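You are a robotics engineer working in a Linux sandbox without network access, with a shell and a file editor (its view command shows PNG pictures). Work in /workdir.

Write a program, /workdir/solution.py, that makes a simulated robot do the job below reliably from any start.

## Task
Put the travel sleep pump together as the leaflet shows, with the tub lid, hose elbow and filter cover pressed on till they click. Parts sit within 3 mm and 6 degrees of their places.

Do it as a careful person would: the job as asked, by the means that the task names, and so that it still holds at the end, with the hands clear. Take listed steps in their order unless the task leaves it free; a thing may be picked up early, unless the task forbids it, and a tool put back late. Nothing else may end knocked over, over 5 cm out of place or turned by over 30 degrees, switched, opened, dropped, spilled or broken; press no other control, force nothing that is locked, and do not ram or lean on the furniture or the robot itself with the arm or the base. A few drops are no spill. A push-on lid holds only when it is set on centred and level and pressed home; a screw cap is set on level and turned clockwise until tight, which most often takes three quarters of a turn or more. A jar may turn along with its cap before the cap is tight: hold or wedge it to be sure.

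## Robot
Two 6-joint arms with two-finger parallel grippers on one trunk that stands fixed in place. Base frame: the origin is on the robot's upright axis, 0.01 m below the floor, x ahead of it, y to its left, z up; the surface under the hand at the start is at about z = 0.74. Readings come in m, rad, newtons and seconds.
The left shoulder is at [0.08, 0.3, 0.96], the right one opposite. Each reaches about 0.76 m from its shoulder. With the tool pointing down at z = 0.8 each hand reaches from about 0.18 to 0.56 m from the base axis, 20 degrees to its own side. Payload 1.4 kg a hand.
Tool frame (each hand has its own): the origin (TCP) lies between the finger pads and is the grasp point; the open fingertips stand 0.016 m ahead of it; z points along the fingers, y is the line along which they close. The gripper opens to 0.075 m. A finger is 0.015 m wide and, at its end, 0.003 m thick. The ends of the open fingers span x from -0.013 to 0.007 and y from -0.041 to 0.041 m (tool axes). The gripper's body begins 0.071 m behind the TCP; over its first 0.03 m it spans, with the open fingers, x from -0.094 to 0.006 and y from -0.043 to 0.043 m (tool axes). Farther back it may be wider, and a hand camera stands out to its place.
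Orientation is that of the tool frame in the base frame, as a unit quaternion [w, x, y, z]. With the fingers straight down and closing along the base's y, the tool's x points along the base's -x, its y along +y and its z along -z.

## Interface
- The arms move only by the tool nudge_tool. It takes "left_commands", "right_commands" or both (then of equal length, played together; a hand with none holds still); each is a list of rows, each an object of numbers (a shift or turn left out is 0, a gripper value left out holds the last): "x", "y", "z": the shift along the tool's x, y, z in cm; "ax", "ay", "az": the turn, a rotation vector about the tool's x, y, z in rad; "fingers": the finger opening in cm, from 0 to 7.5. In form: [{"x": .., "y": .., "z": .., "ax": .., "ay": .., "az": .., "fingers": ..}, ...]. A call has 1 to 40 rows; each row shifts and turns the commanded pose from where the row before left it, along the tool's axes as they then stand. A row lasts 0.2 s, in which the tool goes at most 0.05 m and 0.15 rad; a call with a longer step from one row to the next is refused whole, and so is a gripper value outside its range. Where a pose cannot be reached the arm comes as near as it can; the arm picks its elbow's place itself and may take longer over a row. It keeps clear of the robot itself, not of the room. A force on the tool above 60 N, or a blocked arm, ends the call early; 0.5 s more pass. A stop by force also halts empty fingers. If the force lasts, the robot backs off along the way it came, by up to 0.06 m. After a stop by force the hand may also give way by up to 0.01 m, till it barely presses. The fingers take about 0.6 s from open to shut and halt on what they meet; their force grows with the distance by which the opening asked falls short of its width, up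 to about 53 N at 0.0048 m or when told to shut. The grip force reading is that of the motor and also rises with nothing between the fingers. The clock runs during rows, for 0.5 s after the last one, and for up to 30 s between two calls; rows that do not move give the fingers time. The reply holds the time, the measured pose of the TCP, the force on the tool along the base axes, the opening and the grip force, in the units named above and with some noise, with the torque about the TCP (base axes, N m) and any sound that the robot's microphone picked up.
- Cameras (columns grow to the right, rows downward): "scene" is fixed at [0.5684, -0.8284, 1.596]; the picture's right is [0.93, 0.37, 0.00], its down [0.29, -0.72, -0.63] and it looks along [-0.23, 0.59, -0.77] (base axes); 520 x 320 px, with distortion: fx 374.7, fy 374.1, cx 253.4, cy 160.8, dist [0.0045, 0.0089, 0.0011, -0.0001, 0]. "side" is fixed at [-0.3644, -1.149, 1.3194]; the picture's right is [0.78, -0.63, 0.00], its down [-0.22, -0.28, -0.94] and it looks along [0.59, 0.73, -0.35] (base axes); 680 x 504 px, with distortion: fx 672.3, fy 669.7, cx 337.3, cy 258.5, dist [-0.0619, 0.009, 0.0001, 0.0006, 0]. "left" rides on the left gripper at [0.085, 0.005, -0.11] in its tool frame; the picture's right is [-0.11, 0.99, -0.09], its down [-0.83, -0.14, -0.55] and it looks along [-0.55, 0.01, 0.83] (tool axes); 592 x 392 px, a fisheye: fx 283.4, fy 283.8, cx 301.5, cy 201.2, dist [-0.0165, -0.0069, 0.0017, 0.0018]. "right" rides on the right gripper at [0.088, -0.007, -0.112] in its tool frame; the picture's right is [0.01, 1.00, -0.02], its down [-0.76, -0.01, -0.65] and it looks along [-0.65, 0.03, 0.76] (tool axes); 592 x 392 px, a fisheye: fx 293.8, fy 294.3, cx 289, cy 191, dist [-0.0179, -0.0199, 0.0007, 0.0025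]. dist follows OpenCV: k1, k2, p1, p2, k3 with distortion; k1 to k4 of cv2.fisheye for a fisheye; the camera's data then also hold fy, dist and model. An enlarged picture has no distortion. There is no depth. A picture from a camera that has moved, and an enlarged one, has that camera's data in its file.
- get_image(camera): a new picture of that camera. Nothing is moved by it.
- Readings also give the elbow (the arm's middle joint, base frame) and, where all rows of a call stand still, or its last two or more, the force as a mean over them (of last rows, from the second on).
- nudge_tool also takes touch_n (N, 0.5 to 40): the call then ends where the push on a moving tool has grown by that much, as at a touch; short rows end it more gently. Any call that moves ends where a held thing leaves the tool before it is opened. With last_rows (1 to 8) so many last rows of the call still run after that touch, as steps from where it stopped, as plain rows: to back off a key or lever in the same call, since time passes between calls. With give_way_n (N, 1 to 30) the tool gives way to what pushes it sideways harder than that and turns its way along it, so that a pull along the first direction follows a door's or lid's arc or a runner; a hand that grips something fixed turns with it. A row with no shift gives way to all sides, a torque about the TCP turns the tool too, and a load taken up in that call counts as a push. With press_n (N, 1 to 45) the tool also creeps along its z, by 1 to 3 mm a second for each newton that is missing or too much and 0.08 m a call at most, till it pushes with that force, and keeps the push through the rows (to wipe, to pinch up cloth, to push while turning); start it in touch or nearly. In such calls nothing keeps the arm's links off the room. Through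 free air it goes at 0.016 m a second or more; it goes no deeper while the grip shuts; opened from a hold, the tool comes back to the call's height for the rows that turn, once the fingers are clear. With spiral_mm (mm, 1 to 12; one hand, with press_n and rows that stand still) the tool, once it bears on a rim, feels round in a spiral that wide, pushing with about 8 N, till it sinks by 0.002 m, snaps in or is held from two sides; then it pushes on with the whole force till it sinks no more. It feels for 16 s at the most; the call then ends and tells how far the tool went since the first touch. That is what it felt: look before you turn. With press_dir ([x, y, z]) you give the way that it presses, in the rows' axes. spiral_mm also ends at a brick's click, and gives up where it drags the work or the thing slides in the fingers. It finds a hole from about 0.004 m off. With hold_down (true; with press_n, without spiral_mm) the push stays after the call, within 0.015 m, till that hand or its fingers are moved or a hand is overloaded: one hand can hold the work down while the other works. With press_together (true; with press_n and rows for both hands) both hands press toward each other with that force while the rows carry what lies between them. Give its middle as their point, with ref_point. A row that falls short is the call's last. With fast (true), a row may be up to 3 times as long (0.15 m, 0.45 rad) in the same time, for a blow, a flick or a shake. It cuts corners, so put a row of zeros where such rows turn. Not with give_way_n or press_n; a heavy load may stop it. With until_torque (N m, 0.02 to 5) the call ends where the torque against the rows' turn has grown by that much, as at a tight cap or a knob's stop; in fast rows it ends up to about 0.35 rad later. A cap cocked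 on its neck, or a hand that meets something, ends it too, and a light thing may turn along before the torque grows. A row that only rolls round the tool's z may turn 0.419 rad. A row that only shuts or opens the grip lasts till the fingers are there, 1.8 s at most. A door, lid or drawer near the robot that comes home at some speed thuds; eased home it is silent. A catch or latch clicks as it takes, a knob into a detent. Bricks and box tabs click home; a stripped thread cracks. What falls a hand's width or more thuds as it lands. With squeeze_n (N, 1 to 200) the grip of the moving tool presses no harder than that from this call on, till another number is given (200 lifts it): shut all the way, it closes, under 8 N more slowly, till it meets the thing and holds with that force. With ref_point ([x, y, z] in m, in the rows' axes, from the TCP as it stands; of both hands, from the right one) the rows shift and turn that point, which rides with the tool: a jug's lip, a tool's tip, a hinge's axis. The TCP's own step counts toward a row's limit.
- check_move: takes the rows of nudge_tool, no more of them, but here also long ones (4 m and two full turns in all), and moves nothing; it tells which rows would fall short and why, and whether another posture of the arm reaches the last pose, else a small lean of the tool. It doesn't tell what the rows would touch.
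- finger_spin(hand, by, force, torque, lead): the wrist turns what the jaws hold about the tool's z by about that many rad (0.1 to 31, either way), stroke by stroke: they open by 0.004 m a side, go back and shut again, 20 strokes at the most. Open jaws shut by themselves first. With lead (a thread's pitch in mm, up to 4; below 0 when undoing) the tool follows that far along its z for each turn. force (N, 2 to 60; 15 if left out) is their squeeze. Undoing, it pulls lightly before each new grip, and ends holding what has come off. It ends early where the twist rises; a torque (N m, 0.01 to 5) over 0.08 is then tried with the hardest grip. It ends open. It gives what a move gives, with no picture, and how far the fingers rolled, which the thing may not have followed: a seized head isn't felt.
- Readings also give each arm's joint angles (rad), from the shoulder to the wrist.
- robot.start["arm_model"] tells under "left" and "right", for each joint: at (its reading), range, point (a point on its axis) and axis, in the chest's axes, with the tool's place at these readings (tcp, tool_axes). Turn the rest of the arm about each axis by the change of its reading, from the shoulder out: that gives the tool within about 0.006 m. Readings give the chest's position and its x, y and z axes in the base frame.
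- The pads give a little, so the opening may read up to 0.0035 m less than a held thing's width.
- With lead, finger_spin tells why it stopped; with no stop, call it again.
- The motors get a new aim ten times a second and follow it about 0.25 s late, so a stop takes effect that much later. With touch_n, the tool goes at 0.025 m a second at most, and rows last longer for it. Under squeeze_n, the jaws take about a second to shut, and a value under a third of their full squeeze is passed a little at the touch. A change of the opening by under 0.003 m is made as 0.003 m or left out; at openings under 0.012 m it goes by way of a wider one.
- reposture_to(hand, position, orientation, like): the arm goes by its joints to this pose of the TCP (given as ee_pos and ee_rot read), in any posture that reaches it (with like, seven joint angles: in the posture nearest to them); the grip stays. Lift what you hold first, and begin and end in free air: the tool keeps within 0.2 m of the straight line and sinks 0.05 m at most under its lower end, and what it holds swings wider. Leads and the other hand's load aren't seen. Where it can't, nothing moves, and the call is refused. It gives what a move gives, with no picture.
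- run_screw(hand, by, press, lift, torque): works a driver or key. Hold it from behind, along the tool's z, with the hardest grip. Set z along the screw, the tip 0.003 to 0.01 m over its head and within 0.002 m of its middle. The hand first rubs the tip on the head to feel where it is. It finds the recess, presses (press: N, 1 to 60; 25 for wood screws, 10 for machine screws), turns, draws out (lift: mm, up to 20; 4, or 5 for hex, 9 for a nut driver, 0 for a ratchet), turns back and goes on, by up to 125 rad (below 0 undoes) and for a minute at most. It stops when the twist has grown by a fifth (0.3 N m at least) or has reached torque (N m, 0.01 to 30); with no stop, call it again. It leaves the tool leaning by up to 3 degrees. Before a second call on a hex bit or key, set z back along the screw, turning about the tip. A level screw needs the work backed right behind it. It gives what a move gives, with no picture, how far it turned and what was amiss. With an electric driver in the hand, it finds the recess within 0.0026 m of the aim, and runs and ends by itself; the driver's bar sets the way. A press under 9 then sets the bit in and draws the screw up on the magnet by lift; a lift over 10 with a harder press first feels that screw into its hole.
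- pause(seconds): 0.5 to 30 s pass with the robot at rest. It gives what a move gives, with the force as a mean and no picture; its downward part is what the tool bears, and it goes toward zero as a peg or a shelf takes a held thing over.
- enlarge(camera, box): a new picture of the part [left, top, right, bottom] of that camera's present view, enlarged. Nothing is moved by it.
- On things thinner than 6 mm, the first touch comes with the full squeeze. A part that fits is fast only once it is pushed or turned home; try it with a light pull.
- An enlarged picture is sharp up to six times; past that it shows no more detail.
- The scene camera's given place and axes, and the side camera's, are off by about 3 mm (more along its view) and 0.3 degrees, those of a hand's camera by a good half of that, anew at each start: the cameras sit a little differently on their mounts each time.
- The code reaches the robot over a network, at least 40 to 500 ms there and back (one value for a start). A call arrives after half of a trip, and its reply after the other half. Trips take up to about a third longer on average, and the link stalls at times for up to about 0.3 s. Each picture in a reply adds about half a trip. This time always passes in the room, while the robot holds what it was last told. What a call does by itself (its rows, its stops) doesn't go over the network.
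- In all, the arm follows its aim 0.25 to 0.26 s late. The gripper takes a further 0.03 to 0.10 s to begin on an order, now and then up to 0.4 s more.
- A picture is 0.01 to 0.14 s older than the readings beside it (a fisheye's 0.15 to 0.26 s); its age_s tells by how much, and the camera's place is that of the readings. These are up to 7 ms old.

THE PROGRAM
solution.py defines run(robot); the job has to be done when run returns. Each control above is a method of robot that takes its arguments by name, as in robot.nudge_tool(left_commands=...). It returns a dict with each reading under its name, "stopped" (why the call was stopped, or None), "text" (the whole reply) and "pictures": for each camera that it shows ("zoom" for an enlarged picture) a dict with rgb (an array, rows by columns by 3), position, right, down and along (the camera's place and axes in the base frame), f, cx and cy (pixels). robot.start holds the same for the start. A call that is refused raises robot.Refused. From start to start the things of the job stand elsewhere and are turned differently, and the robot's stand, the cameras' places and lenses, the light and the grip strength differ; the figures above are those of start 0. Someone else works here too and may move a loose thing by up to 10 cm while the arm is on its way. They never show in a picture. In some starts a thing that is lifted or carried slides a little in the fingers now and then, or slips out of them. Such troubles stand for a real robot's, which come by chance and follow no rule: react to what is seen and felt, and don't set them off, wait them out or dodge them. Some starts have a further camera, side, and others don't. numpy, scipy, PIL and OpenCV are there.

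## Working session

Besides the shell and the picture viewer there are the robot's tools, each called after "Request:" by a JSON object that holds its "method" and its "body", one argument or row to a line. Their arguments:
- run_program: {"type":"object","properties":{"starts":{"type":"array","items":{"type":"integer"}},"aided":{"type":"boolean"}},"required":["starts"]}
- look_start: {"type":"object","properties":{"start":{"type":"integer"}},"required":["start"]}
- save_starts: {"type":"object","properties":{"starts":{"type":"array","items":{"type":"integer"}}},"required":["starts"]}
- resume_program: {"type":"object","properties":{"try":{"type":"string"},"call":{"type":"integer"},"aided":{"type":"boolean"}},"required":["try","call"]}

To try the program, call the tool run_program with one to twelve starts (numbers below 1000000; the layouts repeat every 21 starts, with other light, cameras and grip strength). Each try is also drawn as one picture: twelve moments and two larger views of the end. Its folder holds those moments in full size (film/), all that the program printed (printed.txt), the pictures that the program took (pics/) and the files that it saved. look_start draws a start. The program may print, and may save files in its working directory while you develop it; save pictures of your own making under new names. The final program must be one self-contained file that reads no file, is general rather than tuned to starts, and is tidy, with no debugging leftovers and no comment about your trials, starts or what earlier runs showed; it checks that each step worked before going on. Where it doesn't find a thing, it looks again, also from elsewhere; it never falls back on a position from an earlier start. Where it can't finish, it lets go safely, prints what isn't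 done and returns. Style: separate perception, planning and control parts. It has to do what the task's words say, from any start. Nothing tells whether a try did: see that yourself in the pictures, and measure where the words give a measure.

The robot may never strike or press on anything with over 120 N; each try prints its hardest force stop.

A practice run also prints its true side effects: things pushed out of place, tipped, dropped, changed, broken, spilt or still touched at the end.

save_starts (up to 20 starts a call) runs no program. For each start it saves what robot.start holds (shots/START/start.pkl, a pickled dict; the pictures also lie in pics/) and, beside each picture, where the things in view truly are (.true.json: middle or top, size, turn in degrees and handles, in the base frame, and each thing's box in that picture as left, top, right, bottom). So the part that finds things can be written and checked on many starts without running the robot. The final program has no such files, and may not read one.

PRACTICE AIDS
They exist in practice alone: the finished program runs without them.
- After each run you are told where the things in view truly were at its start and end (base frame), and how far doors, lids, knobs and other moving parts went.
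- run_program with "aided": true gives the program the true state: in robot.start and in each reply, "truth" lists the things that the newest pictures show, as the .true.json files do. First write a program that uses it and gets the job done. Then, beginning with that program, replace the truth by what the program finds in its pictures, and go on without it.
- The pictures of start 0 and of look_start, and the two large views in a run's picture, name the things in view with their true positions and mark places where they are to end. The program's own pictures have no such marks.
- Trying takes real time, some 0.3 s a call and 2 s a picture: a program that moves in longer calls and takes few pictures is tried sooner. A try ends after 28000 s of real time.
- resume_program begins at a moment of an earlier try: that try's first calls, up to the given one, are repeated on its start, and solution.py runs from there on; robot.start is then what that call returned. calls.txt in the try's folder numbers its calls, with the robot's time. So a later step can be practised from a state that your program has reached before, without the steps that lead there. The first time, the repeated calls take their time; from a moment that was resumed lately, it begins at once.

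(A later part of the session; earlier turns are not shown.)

```bash
cd /workdir && cat src/l_driver.py src/m_handling.py
```

```text
from k_paths import *  # build: drop

# ======================================================================================
# Control: moving the arms, handling one part, and the job as a whole.
# ======================================================================================

STIFFNESS = np.array([230, 260, 330, 14, 14, 14])               # of the joints, in N m / rad
UNREAD_STIFFNESS = np.array([750, 750, 2000, 200, 200, 200])    # of that part of their give which the readings miss
MOST_TRIM = np.array([0.012, 0.015, 0.025, 0.04, 0.04, 0.04])


class Mishap(Exception):
    """A step did not work; the job looks again and tries anew."""


class Lost(Mishap):
    """A thing has to be looked for anew."""

    def __init__(self, name, reason="the %s is not where it was"):
        super().__init__(reason % name)
        self.name = name


class Driver:
    """Turns postures and true tool poses into rows, and keeps the world's readings up to date."""

    def __init__(self, robot, world, random):
        self.robot, self.world, self.random = robot, world, random
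        self.aims = {arm: arm.read_tool(robot.start) for arm in world.arms.values()}
        self.trims = {arm: np.zeros(6) for arm in world.arms.values()}
        self.reply = robot.start
        self.clicks = 0

    def _note(self, reply):
        self.reply = reply
        self.clicks += any(sound in reply["text"] for sound in ("click", "snap"))
        for arm in self.world.arms.values():
            self.world.move_arm(arm, arm.kinematics.solve(arm.read_tool(reply)))
            arm.opening = reply[arm.name + "_opening"]

    def _send(self, arm, rows, **options):
        self._note(self.robot.nudge_tool(**{arm.name + "_commands": rows}, **options))
        reason = self.reply["stopped"] or ("out of reach" in self.reply["text"] and "a move fell short")
        if reason:
            for each in self.world.arms.values():
                self.rest(each)
            raise Mishap(reason)

    def rest(self, arm):
        """Aims the arm at where it is. Rows count from the aim, which a stop or a grip may shift unseen."""
        self.aims[arm], self.trims[arm] = arm.read_tool(self.reply), np.zeros(6)
        position, orientation, like = (list(self.reply[arm.name + key]) for key in ("_ee_pos", "_ee_rot", "_joint angles"))
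        with contextlib.suppress(self.robot.Refused):
            self._note(self.robot.reposture_to(hand=arm.name, position=position, orientation=orientation, like=like))

    def force(self, arm):
        return np.array(self.reply[arm.name + "_wrist_force"])

    def follow(self, arm, postures, pace=1.0):
        """Goes from the present aim through the postures, easing off at both ends."""
        kinematics = arm.kinematics
        dense = fill_in([kinematics.solve(self.aims[arm]), *postures], 0.01)
        tools = kinematics.forward(dense)
        steps = inverse(tools[:-1]) @ tools[1:]
        efforts = np.maximum(np.linalg.norm(steps[:, :3, 3], axis=1) / 0.03,
                             np.linalg.norm(turn_vector(steps[:, :3, :3]), axis=1) / 0.13) / pace
        progress = np.append(0, np.cumsum(efforts + 1e-9))
        count = math.ceil(progress[-1]) + (3 if progress[-1] > 1.5 else 0)
        speeds = np.minimum(np.minimum(np.arange(count), np.arange(count)[::-1]) + 1, 4)
        marks = np.cumsum(speeds) / speeds.sum() * progress[-1]
        rows = []
        for tool in kinematics.forward(np.column_stack([np.interp(marks, progress, joint) for joint in dense.T])):
            step = inverse(self.aims[arm]) @ tool
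            numbers = [*step[:3, 3] * 100, *turn_vector(step[:3, :3])]
            rows.append(dict(zip(("x", "y", "z", "ax", "ay", "az"), map(float, numbers))))
            self.aims[arm] = tool
        rows.append({})
        for first in range(0, len(rows), 40):
            self._send(arm, rows[first:first + 40])

    def set_fingers(self, arm, opening, squeeze=None):
        options = {"squeeze_n": squeeze} if squeeze else {}
        self._send(arm, [{"fingers": float(min(opening, WIDEST) * 100)}, {}, {}], **options)

    @staticmethod
    def posture_for(arm, tool):
        posture, margin = arm.solve(tool)
        if margin < -0.06 or np.any(posture != np.clip(posture, *arm.kinematics.limits.T)):
            raise Mishap("a pose is out of the %s arm's reach" % arm.name)
        return posture

    def travel(self, arm, posture):
        waypoints = plan_path(self.world, arm, posture, self.random)
        if waypoints is None:
            raise Mishap("no way is free for the %s arm" % arm.name)
        self.follow(arm, waypoints[1:], 0.8 if self.world.held_by(arm) else 1.0)
        self.trims[arm] = np.zeros(6)

    def park(self, arm):
        if np.abs(arm.posture - arm.home).max() > 0.1:
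            with contextlib.suppress(Mishap):
                self.travel(arm, arm.home)

    def move(self, arm, tool, pace=0.25, level_only=False):
        """A short straight move of the tool. What the readings then miss trims the aim of the next one."""
        start = arm.pose()
        shares = np.linspace(0, 1, 2 + int(gap(start, tool)[0] / (15 * MM)))[1:]
        self.follow(arm, [self.posture_for(arm, blend(start, tool, share)) + self.trims[arm] for share in shares], pace)
        if level_only:
            tool = shifted(tool, (arm.pose()[2, 3] - tool[2, 3]) * UP)
        self.trims[arm] = np.clip(0.9 * self.trims[arm] + 0.55 * (arm.solve(tool)[0] - arm.posture), -MOST_TRIM, MOST_TRIM)

    def settle(self, arm, tool, tolerance=0.8 * MM, tries=7):
        """Moves through free air till the readings show the tool at the pose."""
        for _ in range(tries):
            self.move(arm, tool)
            miss = (arm.pose()[:3, 3] - tool[:3, 3]) * (1, 1, 0.6)
            if np.linalg.norm(miss) < tolerance and gap(arm.pose(), tool)[1] < tolerance / (55 * MM):
                return
            if self.force(arm)[2] > 10:
                raise Mishap("the %s hand met something" % arm.name)

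    def rise(self, arm, height):
        """Goes straight up, or as nearly so as the arm's reach allows."""
        self.follow(arm, [raised(arm, arm.posture, share * height) for share in (0.25, 0.5, 1)], 0.35)
        self.trims[arm] = np.zeros(6)

    def lower(self, arm, tool):
        """Comes straight down toward a pose till the tool is there or bears on something; tells how far above it that is."""
        height = aim = arm.pose()[2, 3] - tool[2, 3]
        while height > 0.3 * MM and height - aim < (2.5 if self.force(arm)[2] > 6 else 5) * MM:
            aim = max(aim - 2.5 * MM, min(-0.7 * MM, aim - MM))
            self.move(arm, shifted(tool, aim * UP), 0.08, level_only=True)
            height = arm.pose()[2, 3] - tool[2, 3]
        return height

    def press(self, arm, spot, force, depth):
        """Pushes a spot that the tool bears on straight down, till it clicks, has sunk that far or stands the force.

        The joints are soft, so each is aimed as far ahead as its share of the force will bend it back."""
        tool, clicks = arm.pose(), self.clicks
        point = apply(inverse(tool), spot)
        sunk, extra = 0.0, np.zeros(3)
        for level in [*np.linspace(8, force, math.ceil(force / 5)), force, force]:
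            posture = self.posture_for(arm, shifted(tool, -sunk * UP))
            levers = arm.kinematics.levers(posture, point)
            aim = posture + self.trims[arm] - levers @ (level * UP + extra) / STIFFNESS
            self.follow(arm, [np.clip(aim, *arm.kinematics.limits.T)], 0.15)
            extra = np.clip(extra + 0.45 * (level * UP - self.force(arm)), -0.5 * level, 0.5 * level)
            offset = apply(arm.frames(arm.posture + levers @ self.force(arm) / UNREAD_STIFFNESS)[0], point) - spot
            sunk = np.clip(-offset[2], 0, depth)
            if self.clicks > clicks or sunk == depth or np.linalg.norm(offset[:2]) > 6 * MM:
                break
        self.follow(arm, [self.posture_for(arm, shifted(tool, -sunk * UP)) + self.trims[arm]], 0.25)
from l_driver import *  # build: drop

NUDGED = spread([5 * MM, 5 * MM, 1.5 * MM], [1.5 * DEG, 1.5 * DEG, 5 * DEG])     # what may befall a loose thing
PUMP_NUDGED = spread([2 * MM, 2 * MM, 0], [0, 0, 1 * DEG])
SLIPPED = spread([2.5 * MM, 0.5 * MM, 2.5 * MM], [1 * DEG, 4 * DEG, 1 * DEG])  # and a held one, in tool axes
LET_GO = spread([1.5 * MM, 1.5 * MM, 3 * MM], 2 * DEG)
SHUT = 1.2 * MM         # fingers that close farther hold nothing
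GRIPPING_PUSH = 34      # the most newtons with which a part is pushed while it is still held


class Misfit:
    """How a part sits against its seat."""

    def __init__(self, world, part):
        body = world.body(part.name)
        self.seat = seat = world.nearest_seat(part, body.pose)
        offset = body.pivot() - body.at(seat).pivot()
        angles = turn_vector(body.pose[:3, :3] @ seat[:3, :3].T)
        self.aside, self.height = np.linalg.norm(offset[:2]), offset[2]
        self.tilt, self.twist = np.linalg.norm(angles[:2]), abs(angles[2])
        self.guided = (self.aside < 3.5 * MM and self.height < part.guided * world.scale
                       and self.tilt < 10 * DEG and self.twist < 4 * DEG)

    def share_of_tolerance(self):
        return max(math.hypot(self.aside, self.height) / (3 * MM), math.hypot(self.tilt, self.twist) / (6 * DEG))


class Handler:
    """Takes, carries, seats and presses single parts."""

    def __init__(self, world, eyes, driver, random):
        self.world, self.eyes, self.driver, self.random = world, eyes, driver, random
        self.taken_from = None

    def cameras(self, arm):
        return arm.name, self.world.other(arm).name, "scene"

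    def confirm(self, name, doubt, cameras):
        """Makes sure that a thing still is where it was, give or take the doubt."""
        for share in (0.2, 1):
            self.world.loosen(name, share * doubt)
            if self.eyes.look_at(name, cameras) is not False:
                return
        raise Lost(name)

    def inspect(self, part):
        """Measures how a part sits on the pump."""
        cameras = *HANDS, "scene"
        for arm in self.world.arms.values():
            if arm.opening < WIDEST - 5 * MM and Obstacles(self.world, arm).clearance(arm, arm.posture[None], WIDEST) > 2:
                self.driver.set_fingers(arm, WIDEST)
        self.confirm(PUMP, PUMP_NUDGED, cameras)
        if not self.eyes.look_at(part.name, HANDS):
            raise Lost(part.name)
        self.eyes.look_at(part.name, ["scene"])

    def stand_by(self, arm, tools, body):
        """Gets the other arm out of the way of these tool poses, to where it can watch the body."""
        postures = [self.driver.posture_for(arm, tool) for tool in tools]
        above = [raised(arm, posture, 0.1) for posture in postures]
        busy = [*fill_in([arm.posture, *above], 0.4), *postures]
        sight = body.pivot() - (tools[-1] @ arm.mount)[:3, 3]
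        viewpoint = plan_viewpoint(self.world, self.world.other(arm), apply(body.pose, body.shape.points * body.scale),
                                   0.3, self.random, busy, [sight])
        self.driver.travel(self.world.other(arm), viewpoint)

    def pick(self, part, leg):
        arm, world, driver = leg.arm, self.world, self.driver

        def grasp(height):
            return shifted(world.body(part.name).pose @ leg.grasp, height * UP)

        self.stand_by(arm, [grasp(0), leg.end.body.pose @ leg.grasp], leg.end.body)
        driver.set_fingers(arm, WIDEST)
        driver.travel(arm, driver.posture_for(arm, grasp(HOVER)))
        for height in (HOVER / 2, 0):
            self.confirm(part.name, NUDGED if height else NUDGED / 9, (arm.name, "scene"))
            distance, angle = gap(world.body(part.name).pose, leg.start.body.pose)
            if distance > 8 * MM or angle > 7 * DEG:
                raise Mishap("the %s lies otherwise than was planned for" % part.name)
            if height:
                driver.set_fingers(arm, wide_opening(leg.width))
            driver.settle(arm, grasp(height + 4 * MM), 1.5 * MM)
        driver.settle(arm, grasp(0))
        if gap(arm.pose(), grasp(0))[0] > 3 * MM:
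            raise Mishap("the fingers did not get to the %s" % part.name)
        driver.set_fingers(arm, 0, part.squeeze)
        if not max(leg.width - 4 * MM, SHUT) < arm.opening < leg.width + 3 * MM:
            driver.set_fingers(arm, loose_opening(max(arm.opening, leg.width)))
            raise Mishap("the fingers did not close squarely on the %s" % part.name)
        self.taken_from = world.body(part.name).pose
        in_hand = inverse(arm.pose()) @ self.taken_from @ leg.grasp
        in_hand = pose(in_hand[:3, 3] * (1, 0, 1), turn(turn_vector(in_hand[:3, :3]) * (0, 1, 0))) @ inverse(leg.grasp)
        lift = HOVER + part.lead * bool(world.things[part.name].parent)
        world.put(part.name, arm.pose() @ in_hand, SLIPPED / 9, arm)
        driver.rise(arm, lift)
        self.confirm(part.name, SLIPPED, (arm.name, "scene"))

    def place(self, part, leg):
        arm, world, driver = leg.arm, self.world, self.driver
        lead = part.lead * world.scale if leg.end.seat else 3 * MM

        def goal():
            return world.nearest_seat(part, leg.end.body.pose) if leg.end.seat else leg.end.body.pose

        def tool(height):
            return shifted(goal(), height * UP) @ inverse(world.things[part.name].anchor)

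        def look(share):
            if leg.end.seat:
                self.confirm(PUMP, PUMP_NUDGED * share, self.cameras(arm))
            self.confirm(part.name, SLIPPED * share, self.cameras(arm))

        def height():
            return world.body(part.name).pose[2, 3] - goal()[2, 3]

        driver.travel(arm, driver.posture_for(arm, tool(lead + 20 * MM)))
        look(1)
        for attempt in range(4):
            driver.settle(arm, tool(lead + 5 * MM), 1.2 * MM)
            look(0.5 if attempt else 0.1)
            driver.settle(arm, tool(lead + 2.5 * MM), 0.6 * MM)
            driver.lower(arm, tool(leg.short if leg.end.seat else -6 * MM))
            if not leg.end.seat or height() < part.guided * world.scale:
                break
            driver.move(arm, tool(lead + 5 * MM))
        else:
            raise Mishap("the %s does not go into its guides" % part.name)
        depth = height() - leg.short + (5 * MM if part.clicks and not leg.short else 0)
        if leg.end.seat and part.tight and depth > MM:
            driver.press(arm, world.body(part.name).pivot(), GRIPPING_PUSH, depth)
        self.let_go(part, arm, leg.width, world.things[PUMP] if leg.end.seat else None)

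    def let_go(self, part, arm, width, parent):
        frame = self.world.body(part.name).pose
        self.driver.rest(arm)
        self.world.put(part.name, frame, LET_GO, parent)
        self.driver.set_fingers(arm, loose_opening(width))
        self.driver.rise(arm, HOVER)

    def has_dropped(self, part):
        """Feels whether a part that was held has left the fingers."""
        arm = self.world.holder(part.name)
        if arm:
            self.driver.set_fingers(arm, 0)
            if arm.opening < SHUT:
                self.world.put(part.name, self.world.body(part.name).pose, NUDGED)
                return True
        return False

    def back_off(self, arm):
        """Lifts a hand that is down among the things."""
        room = self.world.table_height() + 0.17 - arm.pose()[2, 3]
        if room > 0:
            self.driver.rise(arm, max(room, 20 * MM))

    def put_back(self, part):
        """Sets the held part down on the bare table by feel, however it may sit in the fingers."""
        world, arm = self.world, self.world.holder(part.name)
        leg = Router(world, part, self.random).set_down()
        goal = leg.end.body.pose if leg else self.taken_from

        def tool(height):
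            return shifted(goal, height * UP) @ inverse(world.things[part.name].anchor)

        self.driver.travel(arm, self.driver.posture_for(arm, tool(HOVER)))
        self.driver.settle(arm, tool(25 * MM), 1.5 * MM)
        self.driver.lower(arm, tool(-8 * MM))
        self.let_go(part, arm, arm.opening, None)

    def push(self, part, spot, opening, force):
        """Pushes down on a spot of a seated part with the fingertips, till it clicks or the force is reached."""
        world, driver = self.world, self.driver

        def place():
            return apply(world.body(part.name).pose, spot * world.scale)

        plan = plan_push(world, part.name, place(), opening, self.random)
        if plan is None:
            raise Mishap("no hand can push on the %s" % part.name)
        arm, rotation = plan
        self.stand_by(arm, [tool_on_spot(rotation, place())], world.body(part.name))
        driver.set_fingers(arm, 50 * MM)
        driver.travel(arm, driver.posture_for(arm, tool_on_spot(rotation, place() + 25 * MM * UP)))
        self.confirm(PUMP, PUMP_NUDGED, (arm.name,))
        driver.set_fingers(arm, opening, 20)
        driver.settle(arm, tool_on_spot(rotation, place() + 3 * MM * UP), MM)
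        depth = Misfit(world, part).height + 6 * MM
        rest = driver.lower(arm, tool_on_spot(rotation, place() - depth * UP))
        driver.press(arm, place() + (rest - depth) * UP, force, max(rest, 0))
        world.loosen(part.name, LET_GO + spread([0, 0, depth / 2], 0))
        driver.move(arm, shifted(arm.pose(), 5 * MM * UP), 0.15)
        driver.rise(arm, 30 * MM)
```

```bash
cd /workdir && cat src/n_survey.py src/o_job.py; cat dev/build.py dev/stub.py dev/run_job.py dev/tracing.py dev/ctx.sh dev/st.py dev/ed.py
```

```text
from m_handling import *  # build: drop

# Things that are easy to tell come first, since they may hide the others or look like them.
SEARCH_ORDER = [LEAFLET, "water tub", "tub seal", "tub lid", "filter cover", "coarse filter", "hose elbow",
                *BOARDS, "baffle", "pleated filter"]


class Survey:
    """Looks round till each thing has been seen in one place from two sides."""

    def __init__(self, world, eyes, driver, random):
        self.world, self.eyes, self.driver, self.random = world, eyes, driver, random
        self.finder = Finder(world, eyes)
        self.table = []

    def begin(self):
        for hand in HANDS:
            self.eyes.find_own_fingers(hand)
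        self._find_pump()
        middle = self.world.body(PUMP).pivot()[1]
        self.table = [square((0.51, middle + side * 0.24), 0.24) for side in (1, -1)]
        seen = [self._sees_pump_again(hand) for hand in HANDS]
        for arm, count in zip(self.world.arms.values(), seen):
            self._calibrate(arm, count)
        self.finder.find([LEAFLET], [View(self.eyes, camera, square((0.75, middle), (0.2, 0.3)), quarters=False)
                                     for camera in self.eyes.lenses])
        self.seek(SEARCH_ORDER, self.table)

    def _find_pump(self):
        area = square((0.48, 0), (0.22, 0.4))
        for swivel in (0, 0.3, 0.5):
            if swivel:
                for arm in self.world.arms.values():
                    self.driver.follow(arm, [arm.home + (-swivel * np.sign(arm.kinematics.foot[1]), -swivel, 0, 0, 0, 0)])
            for camera in ("scene", *HANDS, "side"):
                if camera in self.eyes.lenses and self._sees_pump(camera, area, Finder.TABLE_HEIGHT):
                    return
                self.world.forget(PUMP)
        raise Mishap("the pump is nowhere to be seen")

    def _sees_pump(self, camera, area, height):
        return self.finder.find_pump(self.eyes.close_up(camera, level_points(area, height + 0.04), 0.1), area)

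    def _sees_pump_again(self, camera):
        pump = self.world.body(PUMP)
        return any(self._sees_pump(camera, square(pump.pivot(), reach), pump.pose[2, 3]) for reach in (0.07, 0.17))

    def _calibrate(self, arm, seen):
        """Learns an arm's errors from how its camera sees the pump from several sides."""
        sights = []
        while seen < 4 and len(sights) < 7:
            self.view(arm, self.world.body(PUMP).points(), 0.3 if seen else 0.4, sights)
            seen += bool(seen and self.eyes.look_at(PUMP, [arm.name]) or self._sees_pump_again(arm.name))
        if not seen:
            raise Mishap("the %s hand's camera does not see the pump" % arm.name)
        self.driver.park(arm)

    def view(self, arm, points, distance, sights):
        """Brings a hand's camera to where it sees the points otherwise than along these lines of sight."""
        with contextlib.suppress(Mishap):
            self.driver.travel(arm, plan_viewpoint(self.world, arm, points, distance, self.random, unlike=sights))
        sights.append(points.mean(axis=0) - self.world.cameras[arm.name].pose()[:3, 3])

    def _onlooker(self, spot):
        """The empty hand that is best placed to look at a spot, with its fingers out of its camera's way."""
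        arm = min(self.world.arms.values(),
                  key=lambda arm: abs(arm.kinematics.foot[1] - spot[1]) + bool(self.world.held_by(arm)))
        if arm.opening < WIDEST - 5 * MM:
            self.driver.set_fingers(arm, WIDEST)
        return arm

    def _photograph(self, area, sights):
        """Views of an area from two places that are not among the sights yet, and at first from the scene camera."""
        views = [] if sights else [View(self.eyes, "scene", area)]
        middle, width = area.mean(axis=0), np.ptp(area, axis=0).max()
        arm = self._onlooker(middle)
        for _ in range(2):
            self.view(arm, level_points(square(middle, 0.38 * width), self.world.table_height()), 0.2 + width / 2, sights)
            views.append(View(self.eyes, arm.name, area))
        self.driver.park(arm)
        return views

    def seek(self, names, areas, rounds=3):
        """Finds those of the things that have no place; tells whether all the parts among them have one now."""
        latest, sights = [], [[] for _ in areas]
        for attempt in range(rounds):
            earlier, latest = latest, [view for area, taken in zip(areas, sights) for view in self._photograph(area, taken)]
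            views = latest + earlier
            for name in names:
                missing = [each for each in (BOARDS if name in BOARDS else [name]) if each not in self.world.things]
                if missing and not self.finder.find(missing, views) and name not in STANDING_FLAT:
                    self.finder.find(missing, views, any_face=True)
            if all(name in self.world.things or name in STANDING_FLAT and attempt for name in names):
                return True
        return False

    def sees_from_elsewhere(self, name):
        """Looks from other sides for a thing near its place; tells whether two of these looks showed it."""
        world = self.world
        arm, seen = self._onlooker(world.body(name).pivot()), 0
        sights = [world.body(name).pivot() - world.cameras[arm.name].pose()[:3, 3]]
        world.loosen(name, spread(3 * MM, 5 * DEG))
        while seen < 2 and len(sights) < 3 + seen:
            self.view(arm, world.body(name).points(), 0.24, sights)
            self.eyes.look_at(PUMP, [arm.name])
            seen += bool(self.eyes.look_at(name, [arm.name]))
        return seen == 2

    def find_again(self, name):
        area = square(self.world.body(name).pivot(), 0.16)
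        self.world.forget(name)
        for arm in self.world.arms.values():
            self.driver.park(arm)
        self.seek([name], [area], rounds=2)

    def find_pump_again(self):
        arm, sights = self._onlooker(self.world.body(PUMP).pivot()), []
        seen = self._sees_pump_again("scene")
        while seen < 2 and len(sights) < 4:
            self.view(arm, self.world.body(PUMP).points(), 0.4, sights)
            seen += self._sees_pump_again(arm.name)
        if not seen:
            raise Lost(PUMP)
from n_survey import *  # build: drop

MOST_STEPS = 14         # for one part
MOST_PUSHES = 4


class Job:
    """Puts the parts on in the leaflet's order, and sees that each is home before it takes the next."""

    def __init__(self, robot):
        self.robot, self.random = robot, np.random.default_rng(0)
        self.world = World(robot.start)
        self.eyes = Eyes(robot, self.world)
        self.driver = Driver(robot, self.world, self.random)
        self.survey, self.handler = (kind(self.world, self.eyes, self.driver, self.random) for kind in (Survey, Handler))
        self.undone = list(PARTS)
        self.pushes = 0

    def run(self):
        self.survey.begin()
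        while self.undone:
            self._fit(self.undone[0])
            self.undone.pop(0)

    def _fit(self, part):
        self.driver.clicks = self.pushes = 0
        trouble = None
        for _ in range(MOST_STEPS):
            try:
                if trouble:
                    self._recover(part, trouble)
                trouble = None
                if self._step(part):
                    return
            except (Mishap, self.robot.Refused) as mishap:
                trouble = mishap
        raise Mishap(trouble or "the %s does not go home" % part.name)

    def _step(self, part):
        """Does the next thing that the part needs; tells whether it is home."""
        world = self.world
        if part.name not in world.things and not self.survey.seek([part.name], self.survey.table):
            raise Mishap("the %s is nowhere to be seen" % part.name)
        if world.things[part.name].parent is world.things[PUMP]:
            self.handler.inspect(part)
            if not self._is_home(part) and not Misfit(world, part).guided:
                self.survey.sees_from_elsewhere(part.name)
            if self._is_home(part):
                world.put(part.name, Misfit(world, part).seat, spread(0.5 * MM, 0.5 * DEG), world.things[PUMP])
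                return True
            if Misfit(world, part).guided and (part.tight or self.pushes < MOST_PUSHES) or self.driver.clicks:
                self._push(part)
                return False
        self.pushes = 0
        self._carry(part)
        return False

    def _is_home(self, part):
        """A part that may still sink has to sit better than the task asks, since the measure has its errors."""
        is_fast = self.driver.clicks or self.pushes >= MOST_PUSHES
        return ((self.driver.clicks or not part.clicks)
                and Misfit(self.world, part).share_of_tolerance() < (1 if is_fast else 0.6))

    def _push(self, part):
        body = self.world.body(part.name)
        spots = [(apply(flip, spot), opening) for spot, opening in part.pushes for flip in part.symmetries]
        spot, opening = max(spots, key=lambda push: apply(body.pose, push[0])[2])
        self.pushes += 1
        self.handler.push(part, spot, opening, min(43 + 4 * self.pushes, 52) if part.tight else 6 + 4 * self.pushes)

    def _carry(self, part):
        """Brings the part one station nearer to its seat."""
        legs = Router(self.world, part, self.random).legs()
        if not legs:
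            raise Lost(part.name, "no hand can bring the %s to its seat")
        if not self.world.holder(part.name):
            self.handler.pick(part, legs[0])
        self.handler.place(part, legs[0])

    def _recover(self, part, trouble):
        """Backs the hands off, and looks for what was lost."""
        world = self.world
        lost = part.name if self.handler.has_dropped(part) else trouble.name if isinstance(trouble, Lost) else None
        for arm in world.arms.values():
            self.handler.back_off(arm)
        if lost == PUMP:
            self.survey.find_pump_again()
        elif lost and not self.survey.sees_from_elsewhere(lost):
            if world.holder(lost):
                self.handler.put_back(part)
            self.survey.find_again(lost)

    def withdraw(self):
        """Sets down what is still held, and takes both hands away."""
        for part in self.undone:
            with contextlib.suppress(Mishap, self.robot.Refused):
                if not self.handler.has_dropped(part) and self.world.holder(part.name):
                    self.handler.put_back(part)
        for arm in [*self.world.arms.values()] * 2 if PUMP in self.world.things else []:
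            with contextlib.suppress(Mishap, self.robot.Refused):
                self.handler.back_off(arm)
                self.driver.park(arm)


def run(robot):
    job = Job(robot)
    try:
        job.run()
    except (Mishap, robot.Refused) as mishap:
        print("Stopped, since %s. Not done: %s." % (mishap, ", ".join(part.name for part in job.undone)))
    else:
        print("The pump is put together.")
    finally:
        job.withdraw()
import glob,re
doc=open('/workdir/src/header.txt').read()
parts=[''.join(l for l in open(f) if 'build: drop' not in l).strip('\n') for f in sorted(glob.glob('/workdir/src/[a-z]_*.py'))]
open('/workdir/solution.py','w').write(doc+'\n'+'\n\n\n'.join(parts)+'\n')
import sys; sys.path[:0]=['/workdir/src','/workdir/dev']
from run_job import run
from tracing import *
import o_job,traceback,resource
from o_job import *
EV=[]
def say(*a): s=' '.join(map(str,a)); log('##',s); EV.append(s)
def short(n): return n.replace(' filter','').split()[-1][:4]
def tilt(T): return math.degrees(math.acos(min(1,-T[2,2])))*(1 if T[2,0]<0 else -1)
def wrapm(cls,name,pre=None,post=None):
    f=getattr(cls,name)
    def g(self,*a,**k):
        if pre: pre(self,*a,**k)
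        r=f(self,*a,**k)
        if post: post(self,r,*a,**k)
        return r
    setattr(cls,name,g)
J=[None]; CALLS=[0]
def pre_step(self,part):
    J[0]=self; d=self.driver
    dump(f'state{CALLS[0]}',dict(world=self.world,aims={a.name:t for a,t in d.aims.items()},clicks=d.clicks,undone=len(self.undone),table=self.survey.table,casts=self.eyes.casts,lenses=self.eyes.lenses if not os.path.exists('dump/world.pkl') else None))
    if not os.path.exists('dump/world.pkl'): dump('world',self.world); dump('lenses',self.eyes.lenses)
    log(f'== step {part.name} call {CALLS[0]} cpu {time.process_time():.0f}')
wrapm(Job,'_step',pre_step,lambda s,r,p: r and log('## HOME',p.name))
wrapm(Job,'_recover',lambda s,p,t: say('!',f'[{CALLS[0]}]',str(t)[:110]))
def post_legs(self,L):
    s=short(self.part.name)+' '+'+'.join(f'{l.arm.name[0].upper()}{l.width*1e3:.0f}({tilt(l.start.body.pose@l.grasp):.0f},{tilt(l.end.body.pose@l.grasp):.0f}){l.cost:.1f}' for l in L)
    log('## route',s,*([ 'short %.1f'%(L[0].short*1e3),'tcp',L[0].grasp[:3,3]*1e3] if L else []))
    if len(L)!=1: EV.append(f'{short(self.part.name)}x{len(L)}')
wrapm(Router,'legs',None,post_legs)
wrapm(Misfit,'__init__',None,lambda s,r,w,p: LAST.get('mf')!=(t:=rel(s.seat,w.body(p.name).pose)) and (LAST.update(mf=t),log('## misfit',t)))
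wrapm(Handler,'push',None,lambda s,r,p,*a: say('push',short(p.name)))
class Counting:
    def __init__(s,r): s._r=r; s.start=r.start; s.Refused=r.Refused
    def __getattr__(s,n):
        f=getattr(s._r,n)
        def g(**k): CALLS[0]+=1; return f(**k)
        return g
def run(robot):
    try: o_job.run(Counting(robot))
    except Exception: print(traceback.format_exc()[-900:])
    print('; '.join(EV)); print('cpu %.0f mem %d calls %d'%(time.process_time(),resource.getrusage(0).ru_maxrss//1024,CALLS[0]))
def restore(robot,folder,call):
    S=pickle.load(open(f'/workdir/runs/{folder}/dump/state{call}.pkl','rb')); CALLS[0]=call
    robot=Counting(robot); robot.start=robot.pause(seconds=.5)
    j=Job.__new__(Job); j.robot=robot; j.random=np.random.default_rng(1); w=j.world=S['world']
    for a in w.arms.values(): a.bulk=Bulk(a.mount)
    e=j.eyes=Eyes.__new__(Eyes); e.robot=robot; e.world=w; e.casts=S['casts']; e.lenses=pickle.load(open(f'/workdir/runs/{folder}/dump/lenses.pkl','rb'))
    d=j.driver=Driver(robot,w,j.random); d.aims={w.arms[k]:v for k,v in S['aims'].items()}; d.clicks=S['clicks']
    j.survey,j.handler=Survey(w,e,d,j.random),Handler(w,e,d,j.random); j.survey.table=S['table']; j.undone=PARTS[-S['undone']:]; j.pushes=0
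    return j
def resume(robot,folder,call,parts=9,do=None):
    j=restore(robot,folder,call)
    try:
        if do: do(j)
        else:
            for _ in range(min(parts,len(j.undone))): j._fit(j.undone[0]); j.undone.pop(0)
    except Exception: print(traceback.format_exc()[-500:])
    print('; '.join(EV))
"""dev-only tracing: logs fits and calls, saves overlays"""
import sys,os; sys.path[:0]=['/workdir/src','/workdir/dev']
import h_eyes,l_driver
from n_survey import *
import i_search,time,pickle,copy
from viz import draw
np.set_printoptions(precision=1,suppress=True,linewidth=200)
LOG=open('trace.txt','w',buffering=1); os.makedirs('ov',exist_ok=True); N=[0,0]; LAST={}
JL=open('joints.txt','w',buffering=1)
def log(*a): print(*a,file=LOG)
def v6(v): return '[%.1f %.1f %.1f|%.1f %.1f %.1f]'%(*(v[:3]*1e3),*(v[3:]/DEG))
def rel(a,b): d=inverse(a)@b; return v6(np.r_[d[:3,3],turn_vector(d[:3,:3])])
_l=Eyes._learn
def _learn(self,fit,*a): LAST['fit']=fit; LAST['doubt']=a[0]; return _l(self,fit,*a)
Eyes._learn=_learn
_m=Eyes.measure
def measure(self,picture,name,*a,**k):
    cam=self.world.cameras[picture.camera].pose(); bl=self.blocks(name)
    b=self.world.body(name); ok=_m(self,picture,name,*a,**k); f=LAST['fit']; N[0]+=1
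    if not ok or f.support<.65 or name=='water tub': dump(f'f{N[0]}',(pack(picture),name,b.scale,b.pose,bl,LAST['doubt'],f.support))
    log(f'  fit{N[0]} {picture.camera} {name} sup {f.support:.2f} shown {f.shown:.2f} {v6(f.vector)} r{f.all_round:.2f} c{colour_share(picture,f) if f.shown else 0:.2f}', '' if ok else 'REJECT')
    if ok and name==PUMP and picture.camera in HANDS: print('SEEN',picture.camera,*np.round(np.r_[self.world.arms[picture.camera].posture,(inverse(cam)@f.body.pose)[:3].ravel(),b.scale,f.shown],5),file=JL)
    keep=picture.pose; picture.pose=cam
    cv2.imwrite(f'ov/{N[0]}.jpg',draw(picture,[f.body],bl,300,f'{N[0]} {picture.camera} {f.support:.2f}')); picture.pose=keep
    return ok
Eyes.measure=measure
_s=Driver._note
def _note(self,r):
        _s(self,r); f=sys._getframe(1); arm=f.f_locals['arm']; who=[]
        while f and len(who)<2:
            if f.f_code.co_name not in('follow','move','_send'): who.append(f.f_code.co_name)
            f=f.f_back
        kin=arm.kinematics; q=arm.posture; L=kin.levers(q,np.zeros(3)); T0=kin.forward(q); ax=np.array([turn_vector(kin.forward(q+1e-4*np.eye(6)[i])[:3,:3]@T0[:3,:3].T)/1e-4 for i in range(6)])
        tau=L@self.force(arm)+ax@np.array(r[arm.name+'_moment']); print(r['clock'],arm.name,'<'.join(who),*np.round(np.r_[q,kin.solve(self.aims[arm]),tau,self.force(arm),L[:,2]],4),file=JL)
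        t=arm.read_tool(r); w=self.world; held=w.held_by(arm); extra=''
        if held and PUMP in w.things:
            p=next(p for p in PARTS if p.name==held); B=w.body(held).pose; S=w.nearest_seat(p,B)
            if gap(S,B)[0]<.1: extra='seat'+rel(S,B)
        snd=[l for l in r['text'].split('\n') if not l.startswith(('left_','right_','chest','clock')) and 'joints allow' not in l]
        log(f"t{r['clock']:.0f} {arm.name[0]} {'<'.join(who)} z{(arm.pose()[2,3]-(w.table_height() if PUMP in w.things else 0))*1e3:.1f}",'e(%.0f %.0f %.0f)'%tuple((t[:3,3]-self.aims[arm][:3,3])*1e3),'F(%.0f %.0f %.0f)'%tuple(self.force(arm)),f"o{arm.opening*1e3:.1f}",extra,*snd)
Driver._note=_note

os.makedirs('dump',exist_ok=True)
def pack(pic):
    p=copy.copy(pic); p.rgb=cv2.imencode('.png',pic.rgb)[1]; return p
def dump(name,obj): pickle.dump(obj,open(f'dump/{name}.pkl','wb'))
_c=Finder._claims
def _claims(self,name,views,any_face,blocks):
    t=time.process_time(); C=_c(self,name,views,any_face,blocks); L=sorted(C,key=lambda c:-sum(c.votes))
    L=L[:1]+[c for c in L[1:] if not alike(c.body,L[0].body)][:1]
    log(f'  search {name} {len(views)} views {"ANY" if any_face else ""} {time.process_time()-t:.1f}s',*[f'{(np.array(c.votes)*100).round().astype(int)} at {(c.body.pivot()*1e3).round().astype(int)}' for c in L])
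    return C
Finder._claims=_claims
_f=Finder.find
def find(self,names,views,*a,**k):
    ok=_f(self,names,views,*a,**k)
    if not ok and not k: N[1]+=1; log('  MISS',names,N[1]); dump(f's{N[1]}',(self.world,names,[[(pack(p),ar) for p,ar in v.shots] for v in views]))
    return ok
Finder.find=find
#!/bin/bash
# ctx.sh folder pattern before after
grep -m${5:-1} -B$3 -A$4 -F "$2" /workdir/runs/$1/trace.txt | cut -c1-${W:-112}
import sys,pickle,glob,re; sys.path[:0]=['/workdir/src','/workdir/dev']
from o_job import *
np.set_printoptions(precision=1,suppress=True,linewidth=200)
def calls(folder): return sorted(int(re.findall(r'state(\d+)',f)[0]) for f in glob.glob(f'/workdir/runs/{folder}/dump/state*.pkl'))
def state(folder,call):
    w=pickle.load(open(f'/workdir/runs/{folder}/dump/state{call}.pkl','rb'))['world']
    for a in w.arms.values(): a.bulk=Bulk(a.mount)
    return w
PART={p.name.replace(' filter','').split()[-1][:4]:p for p in PARTS}
def sub(f,a,b,n=1):
    f=f if '/' in f else __import__('glob').glob(f'/workdir/src/{f}_*.py')[0]
    s=open(f).read(); assert a in s,(f,a); assert n==0 or s.count(a)==1,('many',f,a); open(f,'w').write(s.replace(a,b))
```

```bash
cd /workdir && cat src/i_search.py; python dev/build.py && wc solution.py && python -c "import solution"
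```

```text
from h_eyes import *  # build: drop

DIRECTIONS = 8
MOVED = spread([0.08, 0.08, 0], [0, 0, 3 * DEG])    # what someone else may do to a thing


def colour_mask(picture, bounds):
    return cv2.inRange(picture.colours(), *np.array(bounds, float)) // 255


def edge_maps(picture, shape, tolerance):
    """For each direction, how much it looks as if an edge of the shape ran within `tolerance` pixels."""
    (along_x, along_y), floor = picture.slopes(0.5 * tolerance)
    xx, yy, xy = (np.einsum("ijk,ijk->ij", *pair) for pair in ((along_x, along_x), (along_y, along_y), (along_x, along_y)))
    power, angle = xx + yy, np.arctan2(2 * xy, xx - yy)
    strength = power / (power + 4 * (floor * shape.contrast) ** 2) * (power > 0.6 * cv2.dilate(power, None))
    disc = cv2.getStructuringElement(cv2.MORPH_ELLIPSE, (2 * round(0.7 * tolerance) + 1,) * 2)
    maps = np.dstack([cv2.dilate(strength * np.maximum(np.cos(angle - 2 * math.pi * step / DIRECTIONS), 0) ** 2, disc)
                      for step in range(DIRECTIONS)])
    maps = cv2.GaussianBlur(maps, (0, 0), 0.4 * tolerance)
    clutter = cv2.GaussianBlur(maps.mean(axis=2), (0, 0), 2 * tolerance)[..., None]
    coloured = cv2.dilate(colour_mask(picture, shape.colour), disc, iterations=2)[..., None]
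    return ((maps - 0.5 * clutter + 0.3) * (0.3 + 0.7 * coloured) * 190).clip(0, 255).astype(np.uint8)


def headings(shape, rotation, height, span=(0, 2 * math.pi)):
    """Poses over the origin in which a resting shape is tried."""
    count = math.ceil((span[1] - span[0]) * shape.radius / (2.4 * search_grain(shape)))
    return poses(height * UP, turns(2, np.linspace(*span, count, endpoint=False)) @ rotation)


def search_grain(shape):
    return max(2 * MM, shape.radius / 28)


def match_tile(picture, maps, bodies, centre, count):
    """For each body, how well its contour meets edges when it is shifted to each point of a square grid."""
    grain = search_grain(bodies[0].shape)
    contours = [Contour(picture, body.at(shifted(body.pose, centre)), NO_BLOCKS, 70, cropped=False) for body in bodies]
    cells = [np.round((contour.points - centre) / grain).astype(int) for contour in contours]
    low, high = np.vstack(cells).min(axis=0), np.vstack(cells).max(axis=0)
    z, x, y = np.mgrid[low[2]:high[2] + 1, low[0] - count:high[0] + count + 1, low[1] - count:high[1] + count + 1]
    pixels = np.round(picture.project(np.stack([x, y, z], axis=-1) * grain + centre)).astype(int)
    columns, rows = np.moveaxis(np.clip(pixels, -1, picture.size), -1, 0)
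    unseen = np.pad(maps, ((0, 1), (0, 1), (0, 0)), constant_values=80)
    windows = np.lib.stride_tricks.sliding_window_view(np.moveaxis(unseen[rows, columns], -1, 0).copy(),
                                                       (2 * count + 1,) * 2, axis=(2, 3))
    for contour, cell in zip(contours, cells):
        directions = np.round(np.arctan2(*contour.normals.T[::-1]) * DIRECTIONS / math.pi).astype(int) % DIRECTIONS
        x, y, z = (cell - low).T
        slimness = max(0.3 - np.linalg.eigvalsh(contour.normals.T @ contour.normals)[0] / len(cell), 0)
        yield windows[directions, z, x, y].sum(axis=0, dtype=np.uint16) / (190 * len(cell)) - slimness


def likely_places(picture, bodies, area, blocks, wanted):
    """The few level shifts of the bodies, into the area (two corners), that best meet the edges: (score, body)."""
    shape, eye = bodies[0].shape, picture.pose[:3, 3]
    grain, level = search_grain(shape), np.mean([body.pivot()[2] for body in bodies])
    distance = np.linalg.norm([*np.mean(area, axis=0), level] - eye)
    maps = edge_maps(picture, shape, max(grain * picture.focal[0] / distance, 1))
    extent = np.ptp(area, axis=0)
    tiles = np.ceil(extent / (0.35 * distance)).astype(int)
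    count = math.ceil((extent / tiles).max() / grain / 2)
    found = []
    for tile in np.ndindex(*tiles):
        centre = np.append(area[0] + extent * np.add(tile, 0.5) / tiles, 0)
        if unit(centre + level * UP - eye) @ picture.pose[:3, 2] > 0.35:
            for body, scores in zip(bodies, match_tile(picture, maps, bodies, centre, count)):
                peaks = np.argwhere(scores == cv2.dilate(scores, np.ones((9, 9))))
                found += [(scores[tuple(peak)], body.at(shifted(body.pose, centre + np.append(peak - count, 0) * grain)))
                          for peak in peaks[np.argsort(-scores[tuple(peaks.T)])[:2]]]
    places = []
    for score, body in sorted(found, key=lambda entry: -entry[0]):
        if len(places) == wanted or score < 0.5:
            break
        if (not any(alike(body, other) for _, other in places) and hidden(eye, body.points(), blocks).mean() < 0.6
                and np.mean(block_distances(blocks, body.points()) < 0) < 0.2):
            places.append((score, body))
    return places


def alike(first, second):
    distance, angle = gap(first.pose, second.pose)
    return distance < 4 * search_grain(first.shape) and angle < 20 * DEG


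def doubt_of_place(picture, body, tilt):
    """How far a body that was matched in one picture may be from the truth."""
    grain, sight = search_grain(body.shape), np.pad(body.pivot() - picture.pose[:3, 3], (0, 3))
    return spread(grain, [tilt, tilt, 1.5 * grain / body.shape.radius]) + np.outer(sight, sight) * 0.025 ** 2


def colour_share(picture, fit):
    """How much of a fitted contour has the shape's own colour beside it."""
    contour, mask = fit.evidence.contours[0], colour_mask(picture, fit.body.shape.colour)
    beside = contour.normals * np.maximum(1.5 * MM * contour.zoom, 2.5)[:, None]
    return cv2.remap(mask, np.float32([contour.pixels + beside, contour.pixels - beside]), None,
                     cv2.INTER_NEAREST).max(axis=0).mean()


def square(middle, half):
    return np.array([np.subtract(middle[:2], half), np.add(middle[:2], half)])


def level_points(area, height):
    """A grid over an area at one height."""
    return np.array([(x, y, height) for x, y in itertools.product(*np.linspace(*area, 7).T)])


class View:
    """Pictures of a piece of the table from one place: one of the whole and one of each quarter."""

    def __init__(self, eyes, camera, area, quarters=True):
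        areas, half = [area], np.ptp(area, axis=0) / 4
        if quarters:
            areas += [square(area.mean(axis=0) + half * corner, half) for corner in itertools.product((1, -1), (1, -1))]
        height = eyes.world.table_height() + 25 * MM
        self.shots = [(eyes.close_up(camera, level_points(piece, height), 30 * MM), piece) for piece in areas]

    def shots_for(self, shape):
        return self.shots[:1] if shape.radius > 0.1 else self.shots[1:]

    def pictures_of(self, body):
        def outside(shot):
            return np.max((shot[1] - body.pivot()[:2]) * [[1], [-1]])

        shot = min(self.shots_for(body.shape), key=outside)
        return [shot[0]] if outside(shot) < body.shape.radius / 2 else []


class Claim:
    """A guess at where a thing is, refined by one picture after another. Each that should show it has a vote."""

    CAMERA_DOUBT = spread(2.5 * MM, 0.4 * DEG)

    def __init__(self, name, body, doubt, pictures, blocks):
        self.name, self.body, self.pictures, self.votes = name, body, pictures, []
        for picture in pictures:
            screens = np.vstack([blocks, picture.screens])
            if sum(self.votes) < 0 or len(Contour(picture, self.body, screens, 50).points) < 18:
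                continue
            both = doubt + self.CAMERA_DOUBT
            fit = Fit([(picture, self.body, screens)], both, count=160)
            self.votes.append(fit.shown and min(fit.support - 0.5, 2 * fit.all_round) * math.sqrt(fit.shown)
                              - 0.5 * max(0.65 - colour_share(picture, fit), 0))
            if self.votes[-1] > 0:
                share = doubt @ np.linalg.inv(both)
                doubt = doubt - share @ (both - np.linalg.inv(fit.information + np.linalg.inv(both))) @ share.T
                self.body = self.body.moved(share @ fit.vector)

    def weight(self):
        """What the votes come to; one picture alone proves nothing."""
        return sum(self.votes) * (sum(vote > 0.03 for vote in self.votes) >= 2)


class Finder:
    """Finds things whose place is not known."""

    TABLE_HEIGHT = 0.74

    def __init__(self, world, eyes):
        self.world, self.eyes = world, eyes

    def _adopt_pump(self, picture, seen):
        """Brings the belief into line with the pump as it was seen; it may have been moved since it was seen last."""
        world, noise = self.world, spread(1 * MM, 0.3 * DEG)
        for _ in range(2):
            body, eye = world.body(PUMP), world.cameras[picture.camera].pose()
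            local = inverse(picture.pose) @ seen.pose
            target = body.at(eye @ pose(local[:3, 3] * body.scale / seen.scale, local[:3, :3]))
            motion = [*target.pivot() - body.pivot(), *turn_vector(target.pose[:3, :3] @ body.pose[:3, :3].T)]
            rates = world.seen_rates(PUMP, picture.camera)
            stayed, moved = (surprise(motion, world.doubt(rates) + noise + extra) for extra in (0, MOVED))
            if moved > MOST_SURPRISE:
                return False
            if stayed > moved + 12:
                world.loosen(PUMP, MOVED)
            world.learn(rates, motion, noise / 9, keep_doubt=True)
        return self.eyes.measure(picture, PUMP, spread(1.5 * MM, 0.7 * DEG))

    def _stances(self, name, any_face):
        """The poses over the origin in which a thing may rest."""
        shape, table = SHAPES[name], self.world.table_height()
        part = next((part for part in PARTS if part.name == name), None)
        if part is None:
            return headings(shape, np.eye(3), table, (-0.7, 0.7) if name == LEAFLET else (0, 2 * math.pi))
        stances = []
        for rotation, height, steadiness in part.rests:
            if any_face or rotation[2, 2] > 0.9 or rotation[2, 2] > -0.5 and part.topples and steadiness > 0.35:
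                repeats = np.sum(rotation[2] @ part.symmetries[:, :3, :3] @ rotation[2] > 0.9)
                stances += list(headings(shape, rotation, table + 9 * MM + height, (0, 2 * math.pi / repeats)))
        return stances

    def _claims(self, name, views, any_face, blocks):
        bodies = [Body(SHAPES[name], self.world.size_of(name), frame) for frame in self._stances(name, any_face)]
        places = [(score, body, picture, view) for view in views for picture, area in view.shots_for(SHAPES[name])
                  for score, body in likely_places(picture, bodies, area, np.vstack([blocks, picture.screens]), 4)]
        claims = []
        for _, body, picture, view in sorted(places, key=lambda place: -place[0])[:20]:
            if not any(claim.weight() > 0.5 and alike(claim.body, body) for claim in claims):
                doubt = doubt_of_place(picture, body, (0.5 if name in STANDING_FLAT else 5) * DEG)
                others = [each for other in views if other is not view for each in other.pictures_of(body)]
                claims.append(Claim(name, body, doubt, [picture, *others], blocks))
        return claims

    def find(self, names, views, any_face=False):
        """Places one of these things, which look alike, where the views agree best; tells whether they do."""
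        world = self.world
        blocks = np.vstack([world.body(name).blocks() for name in world.things])
        best = max((claim for name in names for claim in self._claims(name, views, any_face, blocks)),
                   key=Claim.weight, default=None)
        if best is None or best.weight() < 0.28:
            return False
        if best.name in BOARDS:
            best = max((Claim(name, Body(SHAPES[name], world.scale, best.body.pose @ level_pose((0, 0, 0), heading)),
                              spread(MM, 0.3 * DEG), best.pictures, blocks)
                        for name in names for heading in (0, math.pi)), key=Claim.weight)
        if best.name in STANDING_FLAT:
            world.put(best.name, level_pose((*best.body.pose[:2, 3], world.table_height()), heading_of(best.body.pose)),
                      spread([3 * MM, 3 * MM, MM], [0.1 * DEG, 0.1 * DEG, DEG]))
        else:
            world.put(best.name, best.body.pose, spread(3 * MM, 2 * DEG))
        return True

    def find_pump(self, picture, area):
        """Finds the pump with a camera whose own pose may be far off, and so learns that pose."""
        world, shape = self.world, SHAPES[PUMP]
        known = PUMP in world.things
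        table = world.table_height() if known else self.TABLE_HEIGHT
        span = heading_of(world.body(PUMP).pose) + np.array([-0.15, 0.2]) if known else (0, 2 * math.pi)
        frames = np.vstack([headings(shape, np.eye(3), table + share * (picture.pose[2, 3] - table), span)
                            for share in (-0.1, -0.05, 0, 0.05, 0.1)])
        blocks, tilt = self.eyes.blocks(PUMP), (3 if picture.camera in HANDS else 0.5) * DEG
        fits = [Fit([(picture, body, blocks)], doubt_of_place(picture, body, tilt))
                for _, body in likely_places(picture, [Body(shape, world.scale, frame) for frame in frames], area, blocks, 5)]
        fit = max((fit for fit in fits if fit.shown > 0.3 and fit.support > 0.6),
                  key=lambda fit: fit.support + 0.1 * fit.shown, default=None)
        if fit is None:
            return False
        if not known:
            world.put(PUMP, level_pose((*fit.body.pose[:2, 3], table), heading_of(fit.body.pose)),
                      spread([0.1, 0.1, 0.015], [0.05 * DEG, 0.05 * DEG, 20 * DEG]))
        return self._adopt_pump(picture, fit.body)
  2351  13932 121369 solution.py
```

Request:
{"method": "run_program", "body": {
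  "starts": [50]
}}

```text
start 50: the program ran to its end; ended at 1127 s after 669 calls; force stops 0; side effects: none; picture: runs/029_start50/film.png
truly, at the start (base frame, m): travel sleep pump middle [0.517, -0.053, 0.787], turned 3.0 degrees; water tub middle [0.447, 0.154, 0.778], turned -78.0 degrees; baffle middle [0.55, 0.313, 0.774], turned 113.0 degrees; tub seal middle [0.439, 0.304, 0.761], turned -78.0 degrees; pleated filter middle [0.492, -0.324, 0.763], turned 131.0 degrees; coarse filter middle [0.652, -0.295, 0.763], turned 147.0 degrees; tub lid middle [0.583, 0.236, 0.775], turned 102.0 degrees; hose elbow middle [0.592, 0.163, 0.754], turned -32.0 degrees; filter cover middle [0.665, -0.211, 0.765], turned -59.0 degrees; parts board middle [0.511, 0.27, 0.751], turned -78.0 degrees; parts board middle [0.592, -0.293, 0.749], turned -93.0 degrees
truly, at the end (base frame, m): travel sleep pump middle [0.517, -0.053, 0.787], turned 3.0 degrees; water tub middle [0.584, -0.05, 0.786], turned 3.0 degrees; baffle middle [0.584, -0.05, 0.786], turned -178.0 degrees; tub seal middle [0.584, -0.05, 0.818], turned 2.0 degrees; pleated filter middle [0.47, -0.031, 0.838], turned -178.0 degrees; coarse filter middle [0.47, -0.017, 0.838], turned -177.0 degrees; tub lid middle [0.584, -0.05, 0.833], turned 3.0 degrees; hose elbow middle [0.584, -0.04, 0.858], turned 2.0 degrees; filter cover middle [0.47, -0.022, 0.84], turned 2.0 degrees; parts board middle [0.511, 0.27, 0.751], turned -78.0 degrees; parts board middle [0.592, -0.293, 0.749], turned -93.0 degrees
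The pump is put together.
```

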